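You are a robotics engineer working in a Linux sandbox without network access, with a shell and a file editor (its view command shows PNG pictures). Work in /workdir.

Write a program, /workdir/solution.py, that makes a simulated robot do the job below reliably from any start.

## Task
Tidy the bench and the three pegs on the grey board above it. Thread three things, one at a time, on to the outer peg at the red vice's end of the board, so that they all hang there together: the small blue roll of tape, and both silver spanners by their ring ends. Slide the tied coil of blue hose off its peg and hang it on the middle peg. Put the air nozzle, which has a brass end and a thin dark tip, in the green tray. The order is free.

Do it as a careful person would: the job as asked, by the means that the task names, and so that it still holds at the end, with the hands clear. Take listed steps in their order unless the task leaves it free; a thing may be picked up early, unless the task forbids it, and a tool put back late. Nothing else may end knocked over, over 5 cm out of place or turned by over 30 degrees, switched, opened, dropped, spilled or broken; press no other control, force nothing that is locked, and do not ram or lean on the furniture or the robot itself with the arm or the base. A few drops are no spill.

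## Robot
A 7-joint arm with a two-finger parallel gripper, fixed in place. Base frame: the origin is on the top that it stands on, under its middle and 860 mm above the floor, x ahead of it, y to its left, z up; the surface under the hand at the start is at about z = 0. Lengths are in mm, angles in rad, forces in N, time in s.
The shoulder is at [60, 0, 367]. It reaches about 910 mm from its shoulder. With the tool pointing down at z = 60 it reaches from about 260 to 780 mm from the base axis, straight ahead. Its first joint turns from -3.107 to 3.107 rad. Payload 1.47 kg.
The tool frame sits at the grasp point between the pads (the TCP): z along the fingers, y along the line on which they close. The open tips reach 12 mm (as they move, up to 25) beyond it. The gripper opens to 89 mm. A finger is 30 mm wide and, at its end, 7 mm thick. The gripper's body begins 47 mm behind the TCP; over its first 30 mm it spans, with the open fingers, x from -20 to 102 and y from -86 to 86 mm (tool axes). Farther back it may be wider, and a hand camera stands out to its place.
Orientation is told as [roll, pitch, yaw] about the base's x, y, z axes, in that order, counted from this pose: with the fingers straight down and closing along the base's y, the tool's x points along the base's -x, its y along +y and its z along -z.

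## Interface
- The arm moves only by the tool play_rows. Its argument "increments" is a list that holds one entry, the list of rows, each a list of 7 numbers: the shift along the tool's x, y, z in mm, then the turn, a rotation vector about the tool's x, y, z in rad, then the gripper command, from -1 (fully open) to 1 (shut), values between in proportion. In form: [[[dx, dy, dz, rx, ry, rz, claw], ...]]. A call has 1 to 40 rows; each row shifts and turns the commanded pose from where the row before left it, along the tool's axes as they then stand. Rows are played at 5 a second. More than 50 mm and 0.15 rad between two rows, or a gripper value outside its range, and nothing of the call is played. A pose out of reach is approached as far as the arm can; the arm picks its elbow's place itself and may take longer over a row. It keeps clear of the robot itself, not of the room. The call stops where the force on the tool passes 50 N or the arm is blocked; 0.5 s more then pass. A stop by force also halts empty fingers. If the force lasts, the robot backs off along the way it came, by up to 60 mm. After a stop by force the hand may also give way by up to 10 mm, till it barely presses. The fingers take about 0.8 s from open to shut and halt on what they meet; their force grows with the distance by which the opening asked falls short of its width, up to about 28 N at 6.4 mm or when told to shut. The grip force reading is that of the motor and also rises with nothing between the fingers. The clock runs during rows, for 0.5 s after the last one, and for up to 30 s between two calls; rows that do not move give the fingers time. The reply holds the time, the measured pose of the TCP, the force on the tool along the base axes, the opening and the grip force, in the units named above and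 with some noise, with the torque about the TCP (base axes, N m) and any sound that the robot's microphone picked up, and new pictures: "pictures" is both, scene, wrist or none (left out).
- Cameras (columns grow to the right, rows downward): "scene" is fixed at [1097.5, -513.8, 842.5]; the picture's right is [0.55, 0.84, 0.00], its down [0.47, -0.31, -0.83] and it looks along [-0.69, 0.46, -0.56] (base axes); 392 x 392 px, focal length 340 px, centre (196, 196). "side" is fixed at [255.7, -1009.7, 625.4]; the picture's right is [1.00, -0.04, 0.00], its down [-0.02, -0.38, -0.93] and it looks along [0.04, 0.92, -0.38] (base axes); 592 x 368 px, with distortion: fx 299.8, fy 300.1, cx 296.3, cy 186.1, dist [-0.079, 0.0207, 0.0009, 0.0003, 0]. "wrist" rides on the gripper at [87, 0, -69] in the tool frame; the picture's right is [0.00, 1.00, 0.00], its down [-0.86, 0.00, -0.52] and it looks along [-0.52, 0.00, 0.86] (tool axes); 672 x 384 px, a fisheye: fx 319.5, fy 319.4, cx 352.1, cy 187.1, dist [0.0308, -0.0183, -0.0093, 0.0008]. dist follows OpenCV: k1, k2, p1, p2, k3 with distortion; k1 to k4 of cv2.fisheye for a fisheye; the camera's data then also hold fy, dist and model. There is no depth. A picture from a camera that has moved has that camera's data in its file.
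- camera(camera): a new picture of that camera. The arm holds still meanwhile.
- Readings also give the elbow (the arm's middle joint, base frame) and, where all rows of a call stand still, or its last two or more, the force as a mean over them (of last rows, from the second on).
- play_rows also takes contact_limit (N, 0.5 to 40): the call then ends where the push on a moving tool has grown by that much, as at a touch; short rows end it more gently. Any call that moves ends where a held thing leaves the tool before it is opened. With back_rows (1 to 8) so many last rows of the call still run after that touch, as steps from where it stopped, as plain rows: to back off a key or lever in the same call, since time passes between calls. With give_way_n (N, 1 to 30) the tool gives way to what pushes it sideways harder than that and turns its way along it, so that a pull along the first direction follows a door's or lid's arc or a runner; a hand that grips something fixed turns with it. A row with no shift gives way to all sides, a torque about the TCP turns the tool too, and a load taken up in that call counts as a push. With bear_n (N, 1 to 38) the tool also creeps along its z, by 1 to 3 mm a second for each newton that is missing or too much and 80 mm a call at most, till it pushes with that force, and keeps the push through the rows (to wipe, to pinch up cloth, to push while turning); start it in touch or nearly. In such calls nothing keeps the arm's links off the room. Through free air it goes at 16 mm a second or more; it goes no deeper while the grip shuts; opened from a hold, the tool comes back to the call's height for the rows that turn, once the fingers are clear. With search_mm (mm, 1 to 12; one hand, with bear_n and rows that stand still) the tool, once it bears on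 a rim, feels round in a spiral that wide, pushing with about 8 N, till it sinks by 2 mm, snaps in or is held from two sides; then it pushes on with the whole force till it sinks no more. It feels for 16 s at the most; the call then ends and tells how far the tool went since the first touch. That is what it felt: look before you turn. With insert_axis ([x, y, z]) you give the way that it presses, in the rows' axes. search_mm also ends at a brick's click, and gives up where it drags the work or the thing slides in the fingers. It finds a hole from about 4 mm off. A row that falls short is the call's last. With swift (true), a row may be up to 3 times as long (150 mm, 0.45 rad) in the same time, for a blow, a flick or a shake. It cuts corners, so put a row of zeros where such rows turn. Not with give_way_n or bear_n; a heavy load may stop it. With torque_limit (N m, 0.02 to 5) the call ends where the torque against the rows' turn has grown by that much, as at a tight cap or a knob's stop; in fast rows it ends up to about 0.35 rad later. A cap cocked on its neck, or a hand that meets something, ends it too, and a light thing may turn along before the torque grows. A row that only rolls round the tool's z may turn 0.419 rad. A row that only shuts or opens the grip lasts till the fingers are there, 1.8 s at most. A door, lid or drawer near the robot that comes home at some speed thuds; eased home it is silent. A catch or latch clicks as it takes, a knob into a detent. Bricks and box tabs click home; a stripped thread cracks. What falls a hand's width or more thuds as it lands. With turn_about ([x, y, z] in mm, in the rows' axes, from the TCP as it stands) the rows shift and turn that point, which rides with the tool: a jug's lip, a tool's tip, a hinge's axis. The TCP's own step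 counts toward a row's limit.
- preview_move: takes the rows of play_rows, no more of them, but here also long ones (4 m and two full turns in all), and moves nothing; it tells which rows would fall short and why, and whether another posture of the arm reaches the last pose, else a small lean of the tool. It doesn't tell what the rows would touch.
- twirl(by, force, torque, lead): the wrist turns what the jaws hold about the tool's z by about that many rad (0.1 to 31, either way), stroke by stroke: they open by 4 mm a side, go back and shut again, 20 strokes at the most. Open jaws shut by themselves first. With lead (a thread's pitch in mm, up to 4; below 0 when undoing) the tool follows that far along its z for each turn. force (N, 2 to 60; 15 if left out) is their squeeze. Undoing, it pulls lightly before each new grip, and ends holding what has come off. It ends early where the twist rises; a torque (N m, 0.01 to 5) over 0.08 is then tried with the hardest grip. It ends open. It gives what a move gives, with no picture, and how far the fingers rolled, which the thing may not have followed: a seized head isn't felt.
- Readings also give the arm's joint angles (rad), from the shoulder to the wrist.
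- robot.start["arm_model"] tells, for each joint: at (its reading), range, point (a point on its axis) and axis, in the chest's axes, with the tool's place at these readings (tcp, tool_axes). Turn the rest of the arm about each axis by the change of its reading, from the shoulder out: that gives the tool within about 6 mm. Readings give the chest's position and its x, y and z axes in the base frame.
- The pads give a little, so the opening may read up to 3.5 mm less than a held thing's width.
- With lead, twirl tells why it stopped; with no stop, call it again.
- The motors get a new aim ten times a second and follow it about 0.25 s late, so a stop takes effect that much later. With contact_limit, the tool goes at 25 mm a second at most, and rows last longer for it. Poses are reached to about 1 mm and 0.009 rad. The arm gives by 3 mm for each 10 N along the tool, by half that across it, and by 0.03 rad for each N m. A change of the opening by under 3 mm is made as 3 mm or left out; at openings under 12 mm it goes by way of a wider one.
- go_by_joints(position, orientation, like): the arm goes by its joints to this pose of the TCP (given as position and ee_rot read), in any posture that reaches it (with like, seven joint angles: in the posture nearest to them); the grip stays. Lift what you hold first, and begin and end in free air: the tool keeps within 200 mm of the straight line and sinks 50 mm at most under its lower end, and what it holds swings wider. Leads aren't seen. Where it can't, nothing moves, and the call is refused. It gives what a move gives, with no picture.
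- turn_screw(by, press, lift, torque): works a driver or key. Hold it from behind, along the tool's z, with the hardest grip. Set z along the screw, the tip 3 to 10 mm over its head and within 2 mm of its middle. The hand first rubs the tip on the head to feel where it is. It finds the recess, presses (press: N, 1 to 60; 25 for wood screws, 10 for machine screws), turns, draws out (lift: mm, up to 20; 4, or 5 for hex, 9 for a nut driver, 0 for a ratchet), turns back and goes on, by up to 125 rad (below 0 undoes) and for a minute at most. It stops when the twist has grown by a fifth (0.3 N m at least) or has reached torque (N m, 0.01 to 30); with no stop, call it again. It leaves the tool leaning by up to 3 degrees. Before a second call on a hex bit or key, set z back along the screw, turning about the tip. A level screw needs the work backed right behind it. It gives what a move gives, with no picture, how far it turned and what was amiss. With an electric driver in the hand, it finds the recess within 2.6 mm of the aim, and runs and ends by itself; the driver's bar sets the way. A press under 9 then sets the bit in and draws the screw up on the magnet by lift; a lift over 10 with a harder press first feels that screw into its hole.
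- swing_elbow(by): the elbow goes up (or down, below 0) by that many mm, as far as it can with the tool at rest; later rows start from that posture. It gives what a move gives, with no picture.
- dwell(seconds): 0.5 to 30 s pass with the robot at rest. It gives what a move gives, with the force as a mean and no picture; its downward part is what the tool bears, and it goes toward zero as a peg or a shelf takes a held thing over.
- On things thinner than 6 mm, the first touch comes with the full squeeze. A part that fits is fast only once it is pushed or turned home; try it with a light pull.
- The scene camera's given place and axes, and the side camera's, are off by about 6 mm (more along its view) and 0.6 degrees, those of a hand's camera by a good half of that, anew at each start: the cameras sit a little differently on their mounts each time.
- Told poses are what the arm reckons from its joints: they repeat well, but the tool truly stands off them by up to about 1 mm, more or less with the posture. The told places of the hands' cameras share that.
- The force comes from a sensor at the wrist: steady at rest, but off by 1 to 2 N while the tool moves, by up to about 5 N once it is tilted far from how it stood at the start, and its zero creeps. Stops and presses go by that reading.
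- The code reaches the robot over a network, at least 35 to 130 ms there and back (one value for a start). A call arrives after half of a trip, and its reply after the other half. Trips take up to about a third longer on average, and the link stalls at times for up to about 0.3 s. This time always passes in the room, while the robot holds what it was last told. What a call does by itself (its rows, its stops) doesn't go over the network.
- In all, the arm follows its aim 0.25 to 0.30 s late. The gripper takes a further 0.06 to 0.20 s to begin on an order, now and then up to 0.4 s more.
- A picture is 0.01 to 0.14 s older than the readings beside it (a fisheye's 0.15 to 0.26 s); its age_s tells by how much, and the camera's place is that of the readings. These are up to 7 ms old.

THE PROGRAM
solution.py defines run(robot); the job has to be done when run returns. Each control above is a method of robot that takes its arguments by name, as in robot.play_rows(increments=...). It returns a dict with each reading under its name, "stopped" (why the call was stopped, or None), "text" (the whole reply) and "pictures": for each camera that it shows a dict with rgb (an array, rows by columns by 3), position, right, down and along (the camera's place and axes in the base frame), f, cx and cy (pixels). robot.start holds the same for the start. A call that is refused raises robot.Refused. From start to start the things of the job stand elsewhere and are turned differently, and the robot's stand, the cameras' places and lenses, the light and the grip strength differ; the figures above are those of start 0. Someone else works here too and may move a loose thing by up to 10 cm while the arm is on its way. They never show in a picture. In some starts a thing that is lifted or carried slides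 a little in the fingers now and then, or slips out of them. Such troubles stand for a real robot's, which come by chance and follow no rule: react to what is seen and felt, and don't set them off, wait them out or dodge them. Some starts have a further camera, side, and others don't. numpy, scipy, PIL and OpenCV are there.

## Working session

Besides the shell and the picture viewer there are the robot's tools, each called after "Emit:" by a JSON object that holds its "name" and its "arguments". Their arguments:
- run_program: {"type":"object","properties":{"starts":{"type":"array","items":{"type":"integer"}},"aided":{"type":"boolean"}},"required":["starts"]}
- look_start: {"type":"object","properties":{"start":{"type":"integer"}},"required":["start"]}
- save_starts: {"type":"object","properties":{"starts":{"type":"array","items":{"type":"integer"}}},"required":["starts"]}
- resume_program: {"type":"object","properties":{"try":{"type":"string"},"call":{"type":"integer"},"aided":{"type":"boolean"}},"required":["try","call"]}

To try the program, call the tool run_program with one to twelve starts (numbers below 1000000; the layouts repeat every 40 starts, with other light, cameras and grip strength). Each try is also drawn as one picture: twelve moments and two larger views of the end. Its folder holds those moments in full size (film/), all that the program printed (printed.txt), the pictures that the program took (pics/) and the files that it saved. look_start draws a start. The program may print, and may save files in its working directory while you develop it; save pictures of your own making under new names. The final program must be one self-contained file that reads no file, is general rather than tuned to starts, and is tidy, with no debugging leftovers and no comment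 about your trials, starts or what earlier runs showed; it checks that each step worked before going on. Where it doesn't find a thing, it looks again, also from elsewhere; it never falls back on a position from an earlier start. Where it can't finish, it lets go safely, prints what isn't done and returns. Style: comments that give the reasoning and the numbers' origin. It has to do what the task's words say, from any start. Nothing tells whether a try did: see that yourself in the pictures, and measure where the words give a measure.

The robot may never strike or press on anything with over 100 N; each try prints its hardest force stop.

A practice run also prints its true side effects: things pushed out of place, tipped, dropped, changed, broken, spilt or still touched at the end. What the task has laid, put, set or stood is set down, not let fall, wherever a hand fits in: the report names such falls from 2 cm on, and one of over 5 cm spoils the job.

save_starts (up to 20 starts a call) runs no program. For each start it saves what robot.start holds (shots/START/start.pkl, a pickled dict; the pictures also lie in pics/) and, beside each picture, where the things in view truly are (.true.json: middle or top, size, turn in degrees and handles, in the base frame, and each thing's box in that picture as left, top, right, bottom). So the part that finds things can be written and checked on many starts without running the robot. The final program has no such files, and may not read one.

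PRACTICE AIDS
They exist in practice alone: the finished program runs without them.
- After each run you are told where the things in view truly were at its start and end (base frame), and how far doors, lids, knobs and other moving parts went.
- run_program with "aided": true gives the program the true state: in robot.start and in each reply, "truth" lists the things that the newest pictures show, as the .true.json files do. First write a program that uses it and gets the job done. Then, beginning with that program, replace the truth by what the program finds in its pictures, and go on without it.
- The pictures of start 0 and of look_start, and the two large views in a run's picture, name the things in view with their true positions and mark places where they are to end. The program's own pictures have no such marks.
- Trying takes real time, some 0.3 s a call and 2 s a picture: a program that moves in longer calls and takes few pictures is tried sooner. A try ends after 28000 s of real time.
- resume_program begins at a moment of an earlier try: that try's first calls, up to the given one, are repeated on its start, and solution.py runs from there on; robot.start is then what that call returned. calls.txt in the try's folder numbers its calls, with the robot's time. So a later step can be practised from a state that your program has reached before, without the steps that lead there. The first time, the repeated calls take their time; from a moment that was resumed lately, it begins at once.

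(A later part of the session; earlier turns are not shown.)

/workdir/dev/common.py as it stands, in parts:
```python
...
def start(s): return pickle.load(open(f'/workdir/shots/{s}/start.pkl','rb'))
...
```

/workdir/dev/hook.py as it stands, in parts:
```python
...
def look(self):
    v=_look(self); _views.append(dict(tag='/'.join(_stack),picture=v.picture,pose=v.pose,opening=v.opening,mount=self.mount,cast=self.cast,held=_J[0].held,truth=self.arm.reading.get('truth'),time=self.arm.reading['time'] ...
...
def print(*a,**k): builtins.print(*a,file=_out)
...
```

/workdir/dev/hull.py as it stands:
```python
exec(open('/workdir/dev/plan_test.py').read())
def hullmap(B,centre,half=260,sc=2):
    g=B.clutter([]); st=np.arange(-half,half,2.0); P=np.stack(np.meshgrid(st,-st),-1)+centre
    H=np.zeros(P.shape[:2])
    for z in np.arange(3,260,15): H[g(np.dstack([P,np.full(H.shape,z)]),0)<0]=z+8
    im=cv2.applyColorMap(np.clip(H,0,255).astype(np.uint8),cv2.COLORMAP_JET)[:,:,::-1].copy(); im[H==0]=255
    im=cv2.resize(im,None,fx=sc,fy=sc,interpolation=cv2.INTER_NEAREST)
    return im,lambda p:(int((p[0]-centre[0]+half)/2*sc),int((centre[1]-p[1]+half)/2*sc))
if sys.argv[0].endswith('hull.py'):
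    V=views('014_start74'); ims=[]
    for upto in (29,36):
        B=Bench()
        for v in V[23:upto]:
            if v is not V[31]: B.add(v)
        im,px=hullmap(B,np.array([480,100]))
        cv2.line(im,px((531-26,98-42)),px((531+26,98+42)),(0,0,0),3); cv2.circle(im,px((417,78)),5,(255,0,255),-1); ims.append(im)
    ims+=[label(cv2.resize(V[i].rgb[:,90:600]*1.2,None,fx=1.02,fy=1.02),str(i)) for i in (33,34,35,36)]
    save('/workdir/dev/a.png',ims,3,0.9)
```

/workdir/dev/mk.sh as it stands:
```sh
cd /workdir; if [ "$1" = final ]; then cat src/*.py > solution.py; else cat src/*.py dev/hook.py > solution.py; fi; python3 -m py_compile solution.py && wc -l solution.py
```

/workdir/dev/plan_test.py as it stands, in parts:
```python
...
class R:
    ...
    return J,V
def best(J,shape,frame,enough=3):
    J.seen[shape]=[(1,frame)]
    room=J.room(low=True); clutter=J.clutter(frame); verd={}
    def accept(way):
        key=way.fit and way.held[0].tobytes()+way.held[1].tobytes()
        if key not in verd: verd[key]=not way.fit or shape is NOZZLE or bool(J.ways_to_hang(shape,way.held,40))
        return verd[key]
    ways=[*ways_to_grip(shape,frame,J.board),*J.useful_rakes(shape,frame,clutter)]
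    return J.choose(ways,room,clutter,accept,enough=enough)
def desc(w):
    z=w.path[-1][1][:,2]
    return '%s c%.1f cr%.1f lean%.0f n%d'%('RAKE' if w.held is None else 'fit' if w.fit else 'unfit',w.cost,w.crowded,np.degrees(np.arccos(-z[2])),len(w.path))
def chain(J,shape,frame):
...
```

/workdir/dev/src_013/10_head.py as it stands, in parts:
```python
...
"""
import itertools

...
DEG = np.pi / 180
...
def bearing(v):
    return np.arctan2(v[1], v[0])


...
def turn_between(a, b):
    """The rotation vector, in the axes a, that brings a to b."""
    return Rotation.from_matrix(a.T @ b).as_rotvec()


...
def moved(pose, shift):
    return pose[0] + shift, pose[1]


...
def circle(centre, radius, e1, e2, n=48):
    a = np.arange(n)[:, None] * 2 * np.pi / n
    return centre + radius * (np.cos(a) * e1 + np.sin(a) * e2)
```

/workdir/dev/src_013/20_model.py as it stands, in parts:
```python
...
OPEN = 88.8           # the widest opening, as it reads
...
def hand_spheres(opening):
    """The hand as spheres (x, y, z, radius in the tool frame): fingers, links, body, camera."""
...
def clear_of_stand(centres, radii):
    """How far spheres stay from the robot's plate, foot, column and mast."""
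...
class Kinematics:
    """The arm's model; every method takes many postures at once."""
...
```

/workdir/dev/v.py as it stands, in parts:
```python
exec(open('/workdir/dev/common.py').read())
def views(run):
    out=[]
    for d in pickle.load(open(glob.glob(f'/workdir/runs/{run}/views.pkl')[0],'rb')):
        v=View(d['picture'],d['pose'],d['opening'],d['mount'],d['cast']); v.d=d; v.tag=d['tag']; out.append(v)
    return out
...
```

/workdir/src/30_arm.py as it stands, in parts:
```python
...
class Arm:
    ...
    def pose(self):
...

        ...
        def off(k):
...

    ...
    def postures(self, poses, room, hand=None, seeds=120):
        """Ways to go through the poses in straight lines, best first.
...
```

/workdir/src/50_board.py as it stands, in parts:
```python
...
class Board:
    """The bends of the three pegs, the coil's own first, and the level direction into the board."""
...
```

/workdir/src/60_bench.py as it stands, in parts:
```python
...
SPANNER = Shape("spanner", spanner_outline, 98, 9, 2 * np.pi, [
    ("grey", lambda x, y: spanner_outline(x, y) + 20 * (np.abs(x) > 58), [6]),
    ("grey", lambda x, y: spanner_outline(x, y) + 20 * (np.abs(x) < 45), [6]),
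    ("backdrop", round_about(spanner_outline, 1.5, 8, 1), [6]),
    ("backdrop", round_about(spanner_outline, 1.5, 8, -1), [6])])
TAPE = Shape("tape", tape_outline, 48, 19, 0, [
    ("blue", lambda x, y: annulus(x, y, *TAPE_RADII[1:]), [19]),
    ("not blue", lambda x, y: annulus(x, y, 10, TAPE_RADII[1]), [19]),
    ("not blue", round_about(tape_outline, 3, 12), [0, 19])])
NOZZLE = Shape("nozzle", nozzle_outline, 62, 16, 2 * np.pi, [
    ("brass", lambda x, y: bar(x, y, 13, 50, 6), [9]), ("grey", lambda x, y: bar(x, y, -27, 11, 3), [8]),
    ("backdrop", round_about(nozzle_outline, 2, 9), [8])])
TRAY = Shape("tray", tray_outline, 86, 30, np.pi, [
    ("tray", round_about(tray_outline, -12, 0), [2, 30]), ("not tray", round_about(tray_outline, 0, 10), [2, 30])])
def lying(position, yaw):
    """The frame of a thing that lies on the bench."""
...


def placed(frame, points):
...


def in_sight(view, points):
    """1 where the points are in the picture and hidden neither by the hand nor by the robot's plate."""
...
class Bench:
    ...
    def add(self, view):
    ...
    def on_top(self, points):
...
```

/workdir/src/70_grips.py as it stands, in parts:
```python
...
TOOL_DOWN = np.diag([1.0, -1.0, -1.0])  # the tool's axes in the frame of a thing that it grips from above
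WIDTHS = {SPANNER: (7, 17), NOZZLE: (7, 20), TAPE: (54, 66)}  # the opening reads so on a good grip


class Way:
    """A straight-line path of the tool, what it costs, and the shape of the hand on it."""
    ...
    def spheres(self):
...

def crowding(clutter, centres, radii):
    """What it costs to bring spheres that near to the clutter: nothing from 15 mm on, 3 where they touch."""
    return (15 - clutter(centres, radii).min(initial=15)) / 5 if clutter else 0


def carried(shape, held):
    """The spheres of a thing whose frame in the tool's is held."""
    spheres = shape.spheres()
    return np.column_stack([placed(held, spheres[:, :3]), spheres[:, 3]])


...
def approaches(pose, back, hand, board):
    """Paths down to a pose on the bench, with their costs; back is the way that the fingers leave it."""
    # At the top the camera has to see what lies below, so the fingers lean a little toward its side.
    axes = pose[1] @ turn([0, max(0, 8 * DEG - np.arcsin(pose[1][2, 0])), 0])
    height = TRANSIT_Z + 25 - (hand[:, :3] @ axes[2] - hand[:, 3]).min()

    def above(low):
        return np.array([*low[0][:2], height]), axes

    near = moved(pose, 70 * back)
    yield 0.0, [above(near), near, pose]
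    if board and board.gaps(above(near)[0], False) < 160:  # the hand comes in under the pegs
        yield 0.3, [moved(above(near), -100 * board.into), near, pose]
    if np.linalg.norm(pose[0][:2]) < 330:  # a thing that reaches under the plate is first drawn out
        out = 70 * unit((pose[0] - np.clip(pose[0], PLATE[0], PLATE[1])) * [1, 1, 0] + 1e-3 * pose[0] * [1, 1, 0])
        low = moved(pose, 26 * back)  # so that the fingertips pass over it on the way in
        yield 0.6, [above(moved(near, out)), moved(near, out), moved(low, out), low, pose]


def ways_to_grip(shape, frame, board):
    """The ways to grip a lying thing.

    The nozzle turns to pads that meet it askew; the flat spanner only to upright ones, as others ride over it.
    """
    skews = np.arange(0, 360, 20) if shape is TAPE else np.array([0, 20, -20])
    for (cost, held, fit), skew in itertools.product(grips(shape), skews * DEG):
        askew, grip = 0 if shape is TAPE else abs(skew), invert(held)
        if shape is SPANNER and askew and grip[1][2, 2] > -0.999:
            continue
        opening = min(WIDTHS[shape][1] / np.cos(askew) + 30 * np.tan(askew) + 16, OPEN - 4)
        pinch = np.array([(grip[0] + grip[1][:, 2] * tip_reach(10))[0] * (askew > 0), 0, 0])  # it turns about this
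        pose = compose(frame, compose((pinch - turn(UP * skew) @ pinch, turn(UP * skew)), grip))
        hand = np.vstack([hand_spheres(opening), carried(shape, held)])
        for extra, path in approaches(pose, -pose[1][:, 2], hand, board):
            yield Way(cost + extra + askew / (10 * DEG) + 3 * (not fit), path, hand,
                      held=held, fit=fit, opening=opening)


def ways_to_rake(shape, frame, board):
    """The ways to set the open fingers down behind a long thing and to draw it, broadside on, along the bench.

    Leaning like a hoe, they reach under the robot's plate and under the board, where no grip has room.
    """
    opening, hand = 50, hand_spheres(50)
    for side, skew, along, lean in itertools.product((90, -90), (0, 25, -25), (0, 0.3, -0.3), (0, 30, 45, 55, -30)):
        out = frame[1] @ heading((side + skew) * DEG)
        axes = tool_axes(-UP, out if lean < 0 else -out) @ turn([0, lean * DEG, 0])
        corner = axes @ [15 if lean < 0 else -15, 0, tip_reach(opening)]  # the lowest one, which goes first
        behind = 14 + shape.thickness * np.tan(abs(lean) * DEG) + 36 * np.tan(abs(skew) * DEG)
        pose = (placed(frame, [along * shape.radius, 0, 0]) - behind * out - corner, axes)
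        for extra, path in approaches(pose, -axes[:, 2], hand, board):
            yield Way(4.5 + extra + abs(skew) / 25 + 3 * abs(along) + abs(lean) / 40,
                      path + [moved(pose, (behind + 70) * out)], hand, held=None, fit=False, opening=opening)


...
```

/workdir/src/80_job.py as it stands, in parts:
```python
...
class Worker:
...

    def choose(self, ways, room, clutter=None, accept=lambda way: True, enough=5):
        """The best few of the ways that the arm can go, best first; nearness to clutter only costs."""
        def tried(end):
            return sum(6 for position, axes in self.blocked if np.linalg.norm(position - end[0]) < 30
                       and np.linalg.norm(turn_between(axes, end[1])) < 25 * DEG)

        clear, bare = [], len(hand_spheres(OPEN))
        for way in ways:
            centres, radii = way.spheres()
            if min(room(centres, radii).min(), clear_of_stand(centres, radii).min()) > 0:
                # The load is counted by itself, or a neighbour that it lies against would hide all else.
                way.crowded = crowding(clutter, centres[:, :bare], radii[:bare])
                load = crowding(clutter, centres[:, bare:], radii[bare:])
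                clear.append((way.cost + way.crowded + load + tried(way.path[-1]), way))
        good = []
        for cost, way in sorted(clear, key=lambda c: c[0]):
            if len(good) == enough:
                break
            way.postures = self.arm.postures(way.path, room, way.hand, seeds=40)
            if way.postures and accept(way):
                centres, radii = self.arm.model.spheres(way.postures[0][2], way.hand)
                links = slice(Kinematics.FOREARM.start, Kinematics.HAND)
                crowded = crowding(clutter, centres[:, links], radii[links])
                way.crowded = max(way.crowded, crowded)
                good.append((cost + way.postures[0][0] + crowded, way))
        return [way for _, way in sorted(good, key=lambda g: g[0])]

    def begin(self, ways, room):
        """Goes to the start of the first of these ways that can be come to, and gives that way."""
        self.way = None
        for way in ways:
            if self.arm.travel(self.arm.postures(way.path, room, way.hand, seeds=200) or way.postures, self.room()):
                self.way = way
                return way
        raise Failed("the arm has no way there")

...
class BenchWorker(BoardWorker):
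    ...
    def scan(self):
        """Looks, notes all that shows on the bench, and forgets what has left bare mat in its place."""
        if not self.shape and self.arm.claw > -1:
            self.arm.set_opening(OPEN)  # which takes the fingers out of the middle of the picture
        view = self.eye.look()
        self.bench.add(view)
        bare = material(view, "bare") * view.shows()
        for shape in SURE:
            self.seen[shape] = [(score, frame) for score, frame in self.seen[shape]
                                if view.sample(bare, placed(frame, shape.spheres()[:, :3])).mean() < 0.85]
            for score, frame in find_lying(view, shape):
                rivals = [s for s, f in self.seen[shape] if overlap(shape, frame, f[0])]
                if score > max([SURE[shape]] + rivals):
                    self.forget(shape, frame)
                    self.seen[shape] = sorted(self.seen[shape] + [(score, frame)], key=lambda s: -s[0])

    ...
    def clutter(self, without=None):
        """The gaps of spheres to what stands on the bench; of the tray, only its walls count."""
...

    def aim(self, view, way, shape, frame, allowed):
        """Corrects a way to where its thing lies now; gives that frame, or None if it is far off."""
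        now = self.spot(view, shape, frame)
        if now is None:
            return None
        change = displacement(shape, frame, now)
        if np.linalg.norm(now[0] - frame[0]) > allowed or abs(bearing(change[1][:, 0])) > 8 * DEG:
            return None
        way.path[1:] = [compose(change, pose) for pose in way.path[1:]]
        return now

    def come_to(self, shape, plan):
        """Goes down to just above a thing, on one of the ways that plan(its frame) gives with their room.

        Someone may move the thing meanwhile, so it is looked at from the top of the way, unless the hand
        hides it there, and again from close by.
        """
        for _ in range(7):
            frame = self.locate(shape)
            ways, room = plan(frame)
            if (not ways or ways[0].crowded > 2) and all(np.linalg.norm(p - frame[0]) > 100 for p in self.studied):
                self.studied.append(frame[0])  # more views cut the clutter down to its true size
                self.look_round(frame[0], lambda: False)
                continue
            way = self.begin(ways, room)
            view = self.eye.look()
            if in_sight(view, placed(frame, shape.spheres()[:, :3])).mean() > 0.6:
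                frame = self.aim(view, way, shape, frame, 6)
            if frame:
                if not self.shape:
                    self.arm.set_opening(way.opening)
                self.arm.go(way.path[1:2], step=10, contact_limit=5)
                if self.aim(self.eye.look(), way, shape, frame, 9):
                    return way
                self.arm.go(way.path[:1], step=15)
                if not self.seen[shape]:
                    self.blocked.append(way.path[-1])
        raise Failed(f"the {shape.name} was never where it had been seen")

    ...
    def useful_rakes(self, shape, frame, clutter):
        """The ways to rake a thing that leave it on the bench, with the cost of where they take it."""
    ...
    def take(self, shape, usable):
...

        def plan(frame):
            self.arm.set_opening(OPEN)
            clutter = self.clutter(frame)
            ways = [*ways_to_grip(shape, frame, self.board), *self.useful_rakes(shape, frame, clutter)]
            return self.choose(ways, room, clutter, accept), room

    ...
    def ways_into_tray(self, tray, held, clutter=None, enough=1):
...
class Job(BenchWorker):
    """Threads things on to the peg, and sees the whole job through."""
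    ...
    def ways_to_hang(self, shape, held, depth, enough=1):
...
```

View /workdir/dev/a.png

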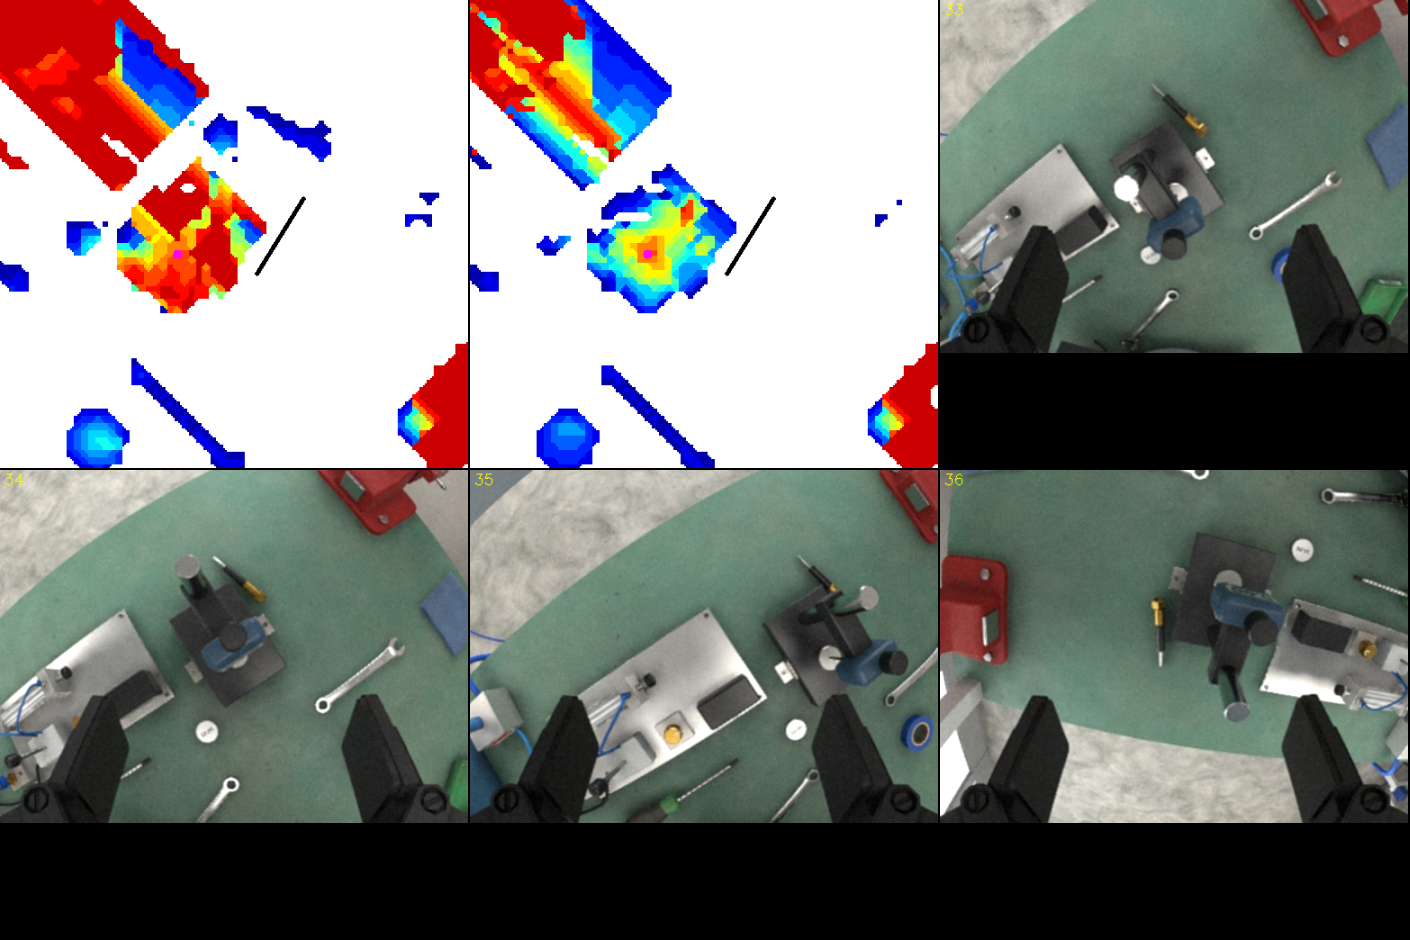

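```bash
cd /workdir; cat > dev/ed.py <<'E'
def sub(f,a,b,n=1):
    f='/workdir/src/'+f if '/' not in f else f
    s=open(f).read(); assert s.count(a)>=1,(f,a); open(f,'w').write(s.replace(a,b) if n==0 else s.replace(a,b,n))
def cut(f,a,b,new):
    f='/workdir/src/'+f if '/' not in f else f
    s=open(f).read(); i=s.index(a); j=s.index(b,i+1) if b else len(s); open(f,'w').write(s[:i]+new+s[j:])
E
python3 - <<'E'
exec(open('/workdir/dev/ed.py').read())
sub('10_head.py','import itertools','import heapq\nimport itertools')
cut('70_grips.py','def crowding(','def carried(','''def crowding(clutter, centres, radii):
    """What it costs to bring spheres that near to the clutter: nothing from 15 mm on, steeply more about touching."""
    gap = clutter(centres, radii).min(initial=15) if clutter else 15
    return float(np.interp(gap, [-100, -5, 5, 15], [25, 8, 1.5, 0]))


''')
cut('80_job.py','    def choose(self','    def begin(self','''    def choose(self, ways, room, clutter=None, surcharge=lambda way: 0, enough=5):
        """The best few of the ways that the arm can go, best first; nearness to clutter only costs.

        The surcharge takes long to work out, so only the most promising ways are asked for it.
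        """
        def tried(end):
            return sum(6 for position, axes in self.blocked if np.linalg.norm(position - end[0]) < 30
                       and np.linalg.norm(turn_between(axes, end[1])) < 25 * DEG)

        queue, bare = [], len(hand_spheres(OPEN))
        for way in ways:
            centres, radii = way.spheres()
            if min(room(centres, radii).min(), clear_of_stand(centres, radii).min()) > 0:
                # Fingers, hand and load count by themselves, or a close neighbour of the thing would hide all else.
                part = np.where(np.arange(len(radii)) < bare, radii > 8, 2)
                fingers, way.crowded, load = (crowding(clutter, centres[:, part == k], radii[part == k])
                                              for k in range(3))
                cost = way.cost + way.crowded + 0.6 * fingers + 0.3 * load + tried(way.path[-1])
                heapq.heappush(queue, (cost, len(queue), way))
        good = []
        while queue and len(good) < enough:
            cost, number, way = heapq.heappop(queue)
            extra = surcharge(way)
            if extra:
                heapq.heappush(queue, (cost + extra, number, way))
                continue
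            way.postures = self.arm.postures(way.path, room, way.hand, seeds=40)
            if way.postures:
                centres, radii = self.arm.model.spheres(way.postures[0][2], way.hand)
                links = slice(Kinematics.FOREARM.start, Kinematics.HAND)
                crowded = crowding(clutter, centres[:, links], radii[links])
                way.crowded = max(way.crowded, crowded)
                good.append((cost + way.postures[0][0] + crowded, way))
        return [way for _, way in sorted(good, key=lambda g: g[0])]

''')
cut('80_job.py','        def accept(way):','        def plan(frame):','''        def surcharge(way):
            if way.fit:
                key = way.held[0].tobytes() + way.held[1].tobytes()
                if key not in verdicts:
                    verdicts[key] = usable(way.held)
                way.fit = verdicts[key]
                return 0 if way.fit else DETOUR
            return 0

''')
sub('80_job.py','self.choose(ways, room, clutter, accept), room','self.choose(ways, room, clutter, surcharge), room')
sub('70_grips.py','+ 3 * (not fit)','+ DETOUR * (not fit)')
sub('70_grips.py','Way(4.5 + extra','Way(DETOUR + 1.5 + extra')
sub('70_grips.py','''on a good grip
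''','''on a good grip
DETOUR = 3.0  # the cost of having to shift a thing before it can be gripped for good
''')
sub('80_job.py','ways[0].crowded > 2)','ways[0].crowded > 1.5)')
sub('80_job.py','''            view = self.eye.look()
            if in_sight(view, placed(frame, shape.spheres()[:, :3])).mean() > 0.6:
                frame = self.aim(view, way, shape, frame, 6)
            if frame:''','''            frame = self.aim(way, shape, frame, 6, hidden=0.4)
            if frame:''')
sub('80_job.py','if self.aim(self.eye.look(), way, shape, frame, 9):','if self.aim(way, shape, frame, 9, hidden=0.6):')
sub('80_job.py','''    def aim(self, view, way, shape, frame, allowed):
        """Corrects a way to where its thing lies now; gives that frame, or None if it is far off."""
        now =''','''    def aim(self, way, shape, frame, allowed, hidden):
        """Looks, and corrects a way to where its thing lies now; gives that frame, or None if it is far off.

        If more than that share of the thing is hidden, the picture cannot tell and the way stays.
        """
        view = self.eye.look()
        if 1 - in_sight(view, placed(frame, shape.spheres()[:, :3])).mean() > hidden:
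            return frame
        now =''')
sub('80_job.py','''        Someone may move the thing meanwhile, so it is looked at from the top of the way, unless the hand
        hides it there, and again from close by.''','''        Someone may move the thing meanwhile, so it is looked at from the top of the way and again from close by.''')
cut('/workdir/dev/plan_test.py','def best(','def desc(','''def best(J,shape,frame,enough=3,verd={}):
    J.seen[shape]=[(1,frame)]
    room=J.room(low=True); clutter=J.clutter(frame)
    def sur(way):
        if way.fit:
            key=way.held[0].tobytes()+way.held[1].tobytes()
            if key not in verd: verd[key]=bool(J.ways_into_tray(J.seen[TRAY][0][1],way.held)[0]) if shape is NOZZLE else bool(J.ways_to_hang(shape,way.held,34))
            way.fit=verd[key]
            return 0 if way.fit else DETOUR
        return 0
    ways=[*ways_to_grip(shape,frame,J.board),*J.useful_rakes(shape,frame,clutter)]
    W=J.choose(ways,room,clutter,sur,enough=enough)
    for w in W:
        c,r=w.spheres(); n=len(hand_spheres(0)); f=np.flatnonzero(r[:n]<8); w.fg=clutter(c[:,f],r[f]).min()
    return W
''')
sub('/workdir/dev/plan_test.py',"'%s c%.1f cr%.1f lean%.0f n%d'","'%s c%.1f cr%.1f fg%.0f lean%.0f n%d'")
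sub('/workdir/dev/plan_test.py',"w.cost,w.crowded,","w.cost,w.crowded,w.fg,")
E
cat > dev/t.py <<'E'
exec(open('/workdir/dev/plan_test.py').read().split("if __name__")[0]); exec(open('/workdir/dev/hull.py').read().split('\n',1)[1].split("if sys.argv")[0])
r=R(); r.start=start(34); J=Job(r); V=views('014_start74')
for v in V[23:]:
    if v.d['held'] is None and v.position[2]>300 and v.position[2]-v.pose[0][2]>0 and -v.pose[1][2,2]>0.5: J.bench.add(v)
J.board=Board(*V[-1].d['board']); J.peg=2; J.seen[TRAY]=[(1,lying((260,-372),87*DEG))]
print(chain(J,NOZZLE,lying((531,98),-121*DEG)))
J.seen[NOZZLE]=[]
g=J.clutter(); rng=np.random.default_rng(int(sys.argv[1])); im,px=hullmap(J.bench,np.array([400,0]),520,2)
shape={'n':NOZZLE,'s':SPANNER,'t':TAPE}[sys.argv[2]]; n=0; bad=0
top=J.bench.top()
while n<int(sys.argv[3]):
    p=rng.uniform([100,-450],[820,450]); f=lying(p,rng.uniform(0,6.28)); S=shape.spheres(); P=placed(f,S[:,:3])
    if not J.bench.on_top(P).all() or g(P,S[:,3]).min()<0 or clear_of_stand(P,S[:,3]).min()<0 or np.linalg.norm(p-[60,0])>780: continue
    if g(P+[0,0,60],S[:,3]).min()>50 and np.linalg.norm(p)>280 and (p-J.board.bends[1][:2])@J.board.into[:2]<-60 and rng.random()>0.15: continue
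    n+=1; t=time.time(); c=chain(J,shape,f); J.seen[shape]=[]
    ok=all(x!='NONE' and float(x.split('cr')[1].split()[0])<4.5 and float(x.split('fg')[1].split()[0])>-4 for x in c) and not c[-1].startswith('RAKE')
    if not ok: bad+=1; print(p.round(),round(bearing(f[1][:,0])/DEG),c,round(time.time()-t))
    a,b=placed(f,[[-shape.radius*.8,0,0],[shape.radius*.8,0,0]]); cv2.line(im,px(a),px(b),(0,160,0) if ok else (255,0,255),2); cv2.circle(im,px(b),4,(0,0,0),1)
print('bad',bad,'of',n); cv2.imwrite('/workdir/dev/map_%s.png'%sys.argv[2],im[:,:,::-1])
E
(python3 dev/t.py 1 n 70 > dev/o1.txt 2>&1 &  python3 dev/t.py 2 s 70 > dev/o2.txt 2>&1; wait); cat dev/o1.txt dev/o2.txt; python3 -c "
import cv2,numpy as np
cv2.imwrite('dev/a.png',cv2.resize(np.hstack([cv2.imread('dev/map_n.png'),cv2.imread('dev/map_s.png')]),None,fx=.7,fy=.7,interpolation=cv2.INTER_AREA))"
```

```text
<string>:27: RuntimeWarning: invalid value encountered in arccos
['fit c3.8 cr0.5 fg9 lean0 n3']
[724. 119.] -68 ['RAKE c4.7 cr10.4 fg81 lean55 n4 ->[655.  91.]', 'fit c2.1 cr0.0 fg75 lean15 n3'] 3
[522. 306.] -99 ['fit c6.0 cr5.3 fg49 lean45 n3'] 1
[156. -10.] 77 ['NONE'] 1
[425. 412.] -17 ['RAKE c10.3 cr14.5 fg-13 lean55 n4 ->[403. 340.]', 'fit c4.2 cr14.6 fg6 lean15 n3'] 3
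[353. 427.] 61 ['fit c1.8 cr16.4 fg-30 lean15 n3'] 1
[413. 334.] 138 ['fit c3.8 cr1.5 fg-13 lean30 n3'] 1
[359.  38.] 133 ['fit c3.9 cr1.2 fg-18 lean30 n3'] 1
[125. 243.] -18 ['fit c6.0 cr3.1 fg-12 lean57 n3'] 1
[505. 365.] -50 ['NONE'] 1
bad 9 of 70
<string>:27: RuntimeWarning: invalid value encountered in arccos
['fit c3.8 cr0.5 fg9 lean0 n3']
[526. 239.] 147 ['unfit c8.4 cr9.6 fg43 lean57 n3'] 1
[136.  20.] 93 ['NONE'] 1
[ 335. -367.] -97 ['fit c0.0 cr1.1 fg-7 leannan n3'] 1
[117. 158.] -155 ['NONE'] 1
[685. 121.] -79 ['RAKE c5.8 cr6.1 fg73 lean55 n4 ->[624.  77.]', 'unfit c4.8 cr0.0 fg91 lean15 n3'] 3
[196. 168.] -119 ['unfit c6.6 cr6.1 fg0 lean0 n3'] 1
[483. 322.] -17 ['RAKE c19.5 cr9.3 fg12 lean55 n4 ->[494. 248.]', 'unfit c5.2 cr0.0 fg22 lean15 n3'] 3
bad 7 of 70
```

View /workdir/dev/a.png

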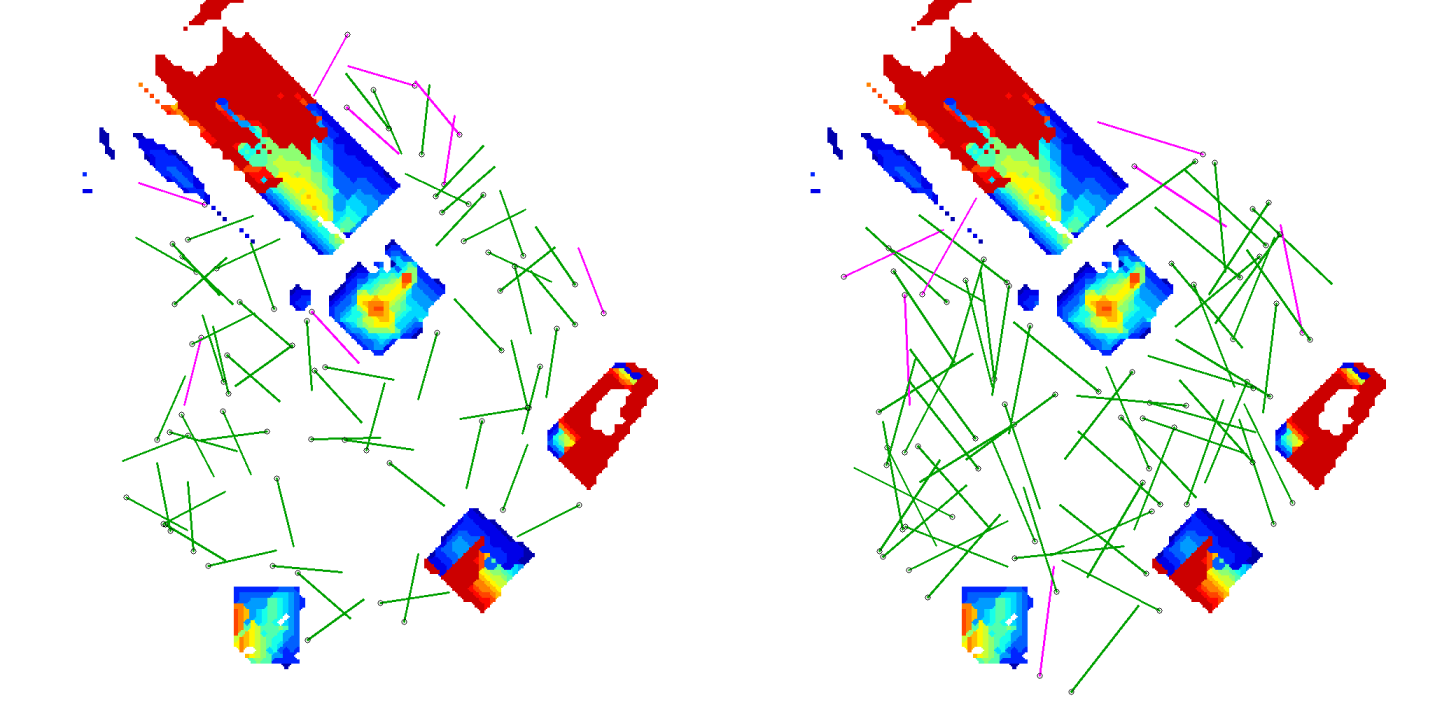

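```bash
cd /workdir; python3 - <<'E'
exec(open('/workdir/dev/ed.py').read())
sub('70_grips.py','''        yield 0.6, [above(moved(near, out)), moved(near, out), moved(low, out), low, pose]
''','''        for cost, wide in ((0.6, 1), (0.9, 2.2)):  # the wider way keeps the hand from the shoulder
            yield cost, [above(moved(near, wide * out)), moved(near, out), moved(low, out), low, pose]
''')
sub('/workdir/dev/plan_test.py','np.arccos(-z[2])','np.arccos(min(1,-z[2]))')
E
cat > dev/t2.py <<'E'
exec(open('/workdir/dev/t.py').read().split("print(chain(J,NOZZLE")[0])
for shape,p,y in ((NOZZLE,(156,-10),77),(SPANNER,(136,20),93),(SPANNER,(117,158),-155),(SPANNER,(150,0),60),(SPANNER,(165,0),90),(TAPE,(170,0),0),(TAPE,(150,100),0),(TAPE,(130,-130),0),(NOZZLE,(505,365),-50),(TAPE,(530,100),0),(TAPE,(640,190),0)):
    f=lying(p,y*DEG); print(shape.name,p,y,chain(J,shape,f))
    room=J.room(low=True); W=[*ways_to_grip(shape,f,J.board),*ways_to_rake(shape,f,J.board)]
    G=[min(room(*w.spheres()).min(),clear_of_stand(*w.spheres()).min()) for w in W]; print('   ways',len(W),'clear',sum(g>0 for g in G),'best gap %.0f'%max(G)); J.seen[shape]=[]
E
python3 dev/t2.py
```

```text
nozzle (156, -10) 77 ['RAKE c5.3 cr0.0 fg105 lean55 n4 ->[229. -27.]', 'fit c0.8 cr0.0 fg105 lean15 n3']
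   ways 648 clear 3 best gap 0
spanner (136, 20) 93 ['NONE']
   ways 540 clear 0 best gap -10
spanner (117, 158) -155 ['NONE']
   ways 540 clear 5 best gap 17
spanner (150, 0) 60 ['RAKE c5.4 cr0.0 fg78 lean55 n4 ->[215. -38.]', 'fit c0.6 cr0.0 fg81 lean0 n5']
   ways 540 clear 3 best gap 6
spanner (165, 0) 90 ['RAKE c4.1 cr0.0 fg64 lean45 n4 ->[240.  -0.]', 'fit c0.4 cr0.0 fg47 lean0 n3']
   ways 540 clear 27 best gap 19
tape (170, 0) 0 ['fit c0.8 cr0.0 fg104 lean15 n3']
   ways 648 clear 57 best gap 24
tape (150, 100) 0 ['fit c1.5 cr0.0 fg68 lean30 n3']
   ways 648 clear 34 best gap 21
tape (130, -130) 0 ['fit c1.5 cr0.0 fg134 lean30 n3']
   ways 648 clear 87 best gap 25
nozzle (505, 365) -50 ['NONE']
   ways 432 clear 0 best gap -8
tape (530, 100) 0 ['fit c0.3 cr1.2 fg16 lean0 n3']
   ways 432 clear 326 best gap 72
tape (640, 190) 0 ['fit c2.5 cr0.0 fg74 lean45 n3']
   ways 432 clear 12 best gap 21
```

```bash
cd /workdir; sh dev/mk.sh; cat > dev/rep.py <<'E'
import sys,glob,re
for f in sorted(glob.glob('/workdir/runs/%s_*/log.txt'%sys.argv[1])):
    L=open(f).read().splitlines(); out=[]; last=None
    for l in L:
        if ' ! ' in l:
            k=(l[:6],l[l.index('(',l.index('!')+2):].split(') ',1)[-1])
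            if l[:6]!=last: out.append(re.sub(r'\s+',' ',l)[:110])
            last=l[:6]
        elif re.search(r'RAKE\) $|unfit\) $|> lay_aside|Not done|CRASH|grip spanner False|grip tape False|-> None',l): out.append(re.sub(r'\s+',' ',l)[:100])
    print(f.split('/')[-2],L[-1].split()[0],'swings',sum('SWING' in l for l in L)); [print('    ',o) for o in out[:int(sys.argv[2]) if len(sys.argv)>2 else 12]]
E
python3 dev/rep.py 014 6
```

```text
1874 solution.py
014_start47 569.7 swings 2
      256.3 ! take(spanner ) Failed('the fingers stand 0 mm apart, so they have not got the spanner')
014_start51 610.0 swings 2
      294.8 ! take(spanner ) Failed('the fingers stand 0 mm apart, so they have not got the spanner')
014_start53 556.5 swings 1
014_start56 719.0 swings 4
      231.6 ! tidy_nozzle() Failed('the held thing left the tool; the commanded pose is now the measured one')
014_start57 533.4 swings 1
014_start68 626.2 swings 1
      393.6 begin() = Way(4.4 cr0.0 end=[241.3 150.1 27.3] z=[-49. 8. -87.] x-9 n=4 RAKE) 
014_start74 1137.4 swings 9
      50.6 ! measure_peg(2 [ ]) Failed('the force on the tool passed its limit at 61 N (the readings are from after
      257.3 ! take(nozzle ) Failed('stopped in row 15: the held thing left the tool; the commanded pose is now the 
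      334.6 ! take(nozzle ) Failed("stopped in row 18: the force on the tool changed by as much as was asked; the c
      367.7 ! take(nozzle ) Failed("stopped in row 18: the force on the tool changed by as much as was asked; the c
      392.0 ! take(nozzle ) Failed("stopped in row 24: the force on the tool changed by as much as was asked; the c
      430.2 ! take(nozzle ) Failed("stopped in row 24: the force on the tool changed by as much as was asked; the c
014_start79 649.9 swings 2
      278.8 begin() = Way(4.5 cr0.0 end=[256. 172.6 27.3] z=[-47. -16. -87.] x19 n=6 RAKE) 
```

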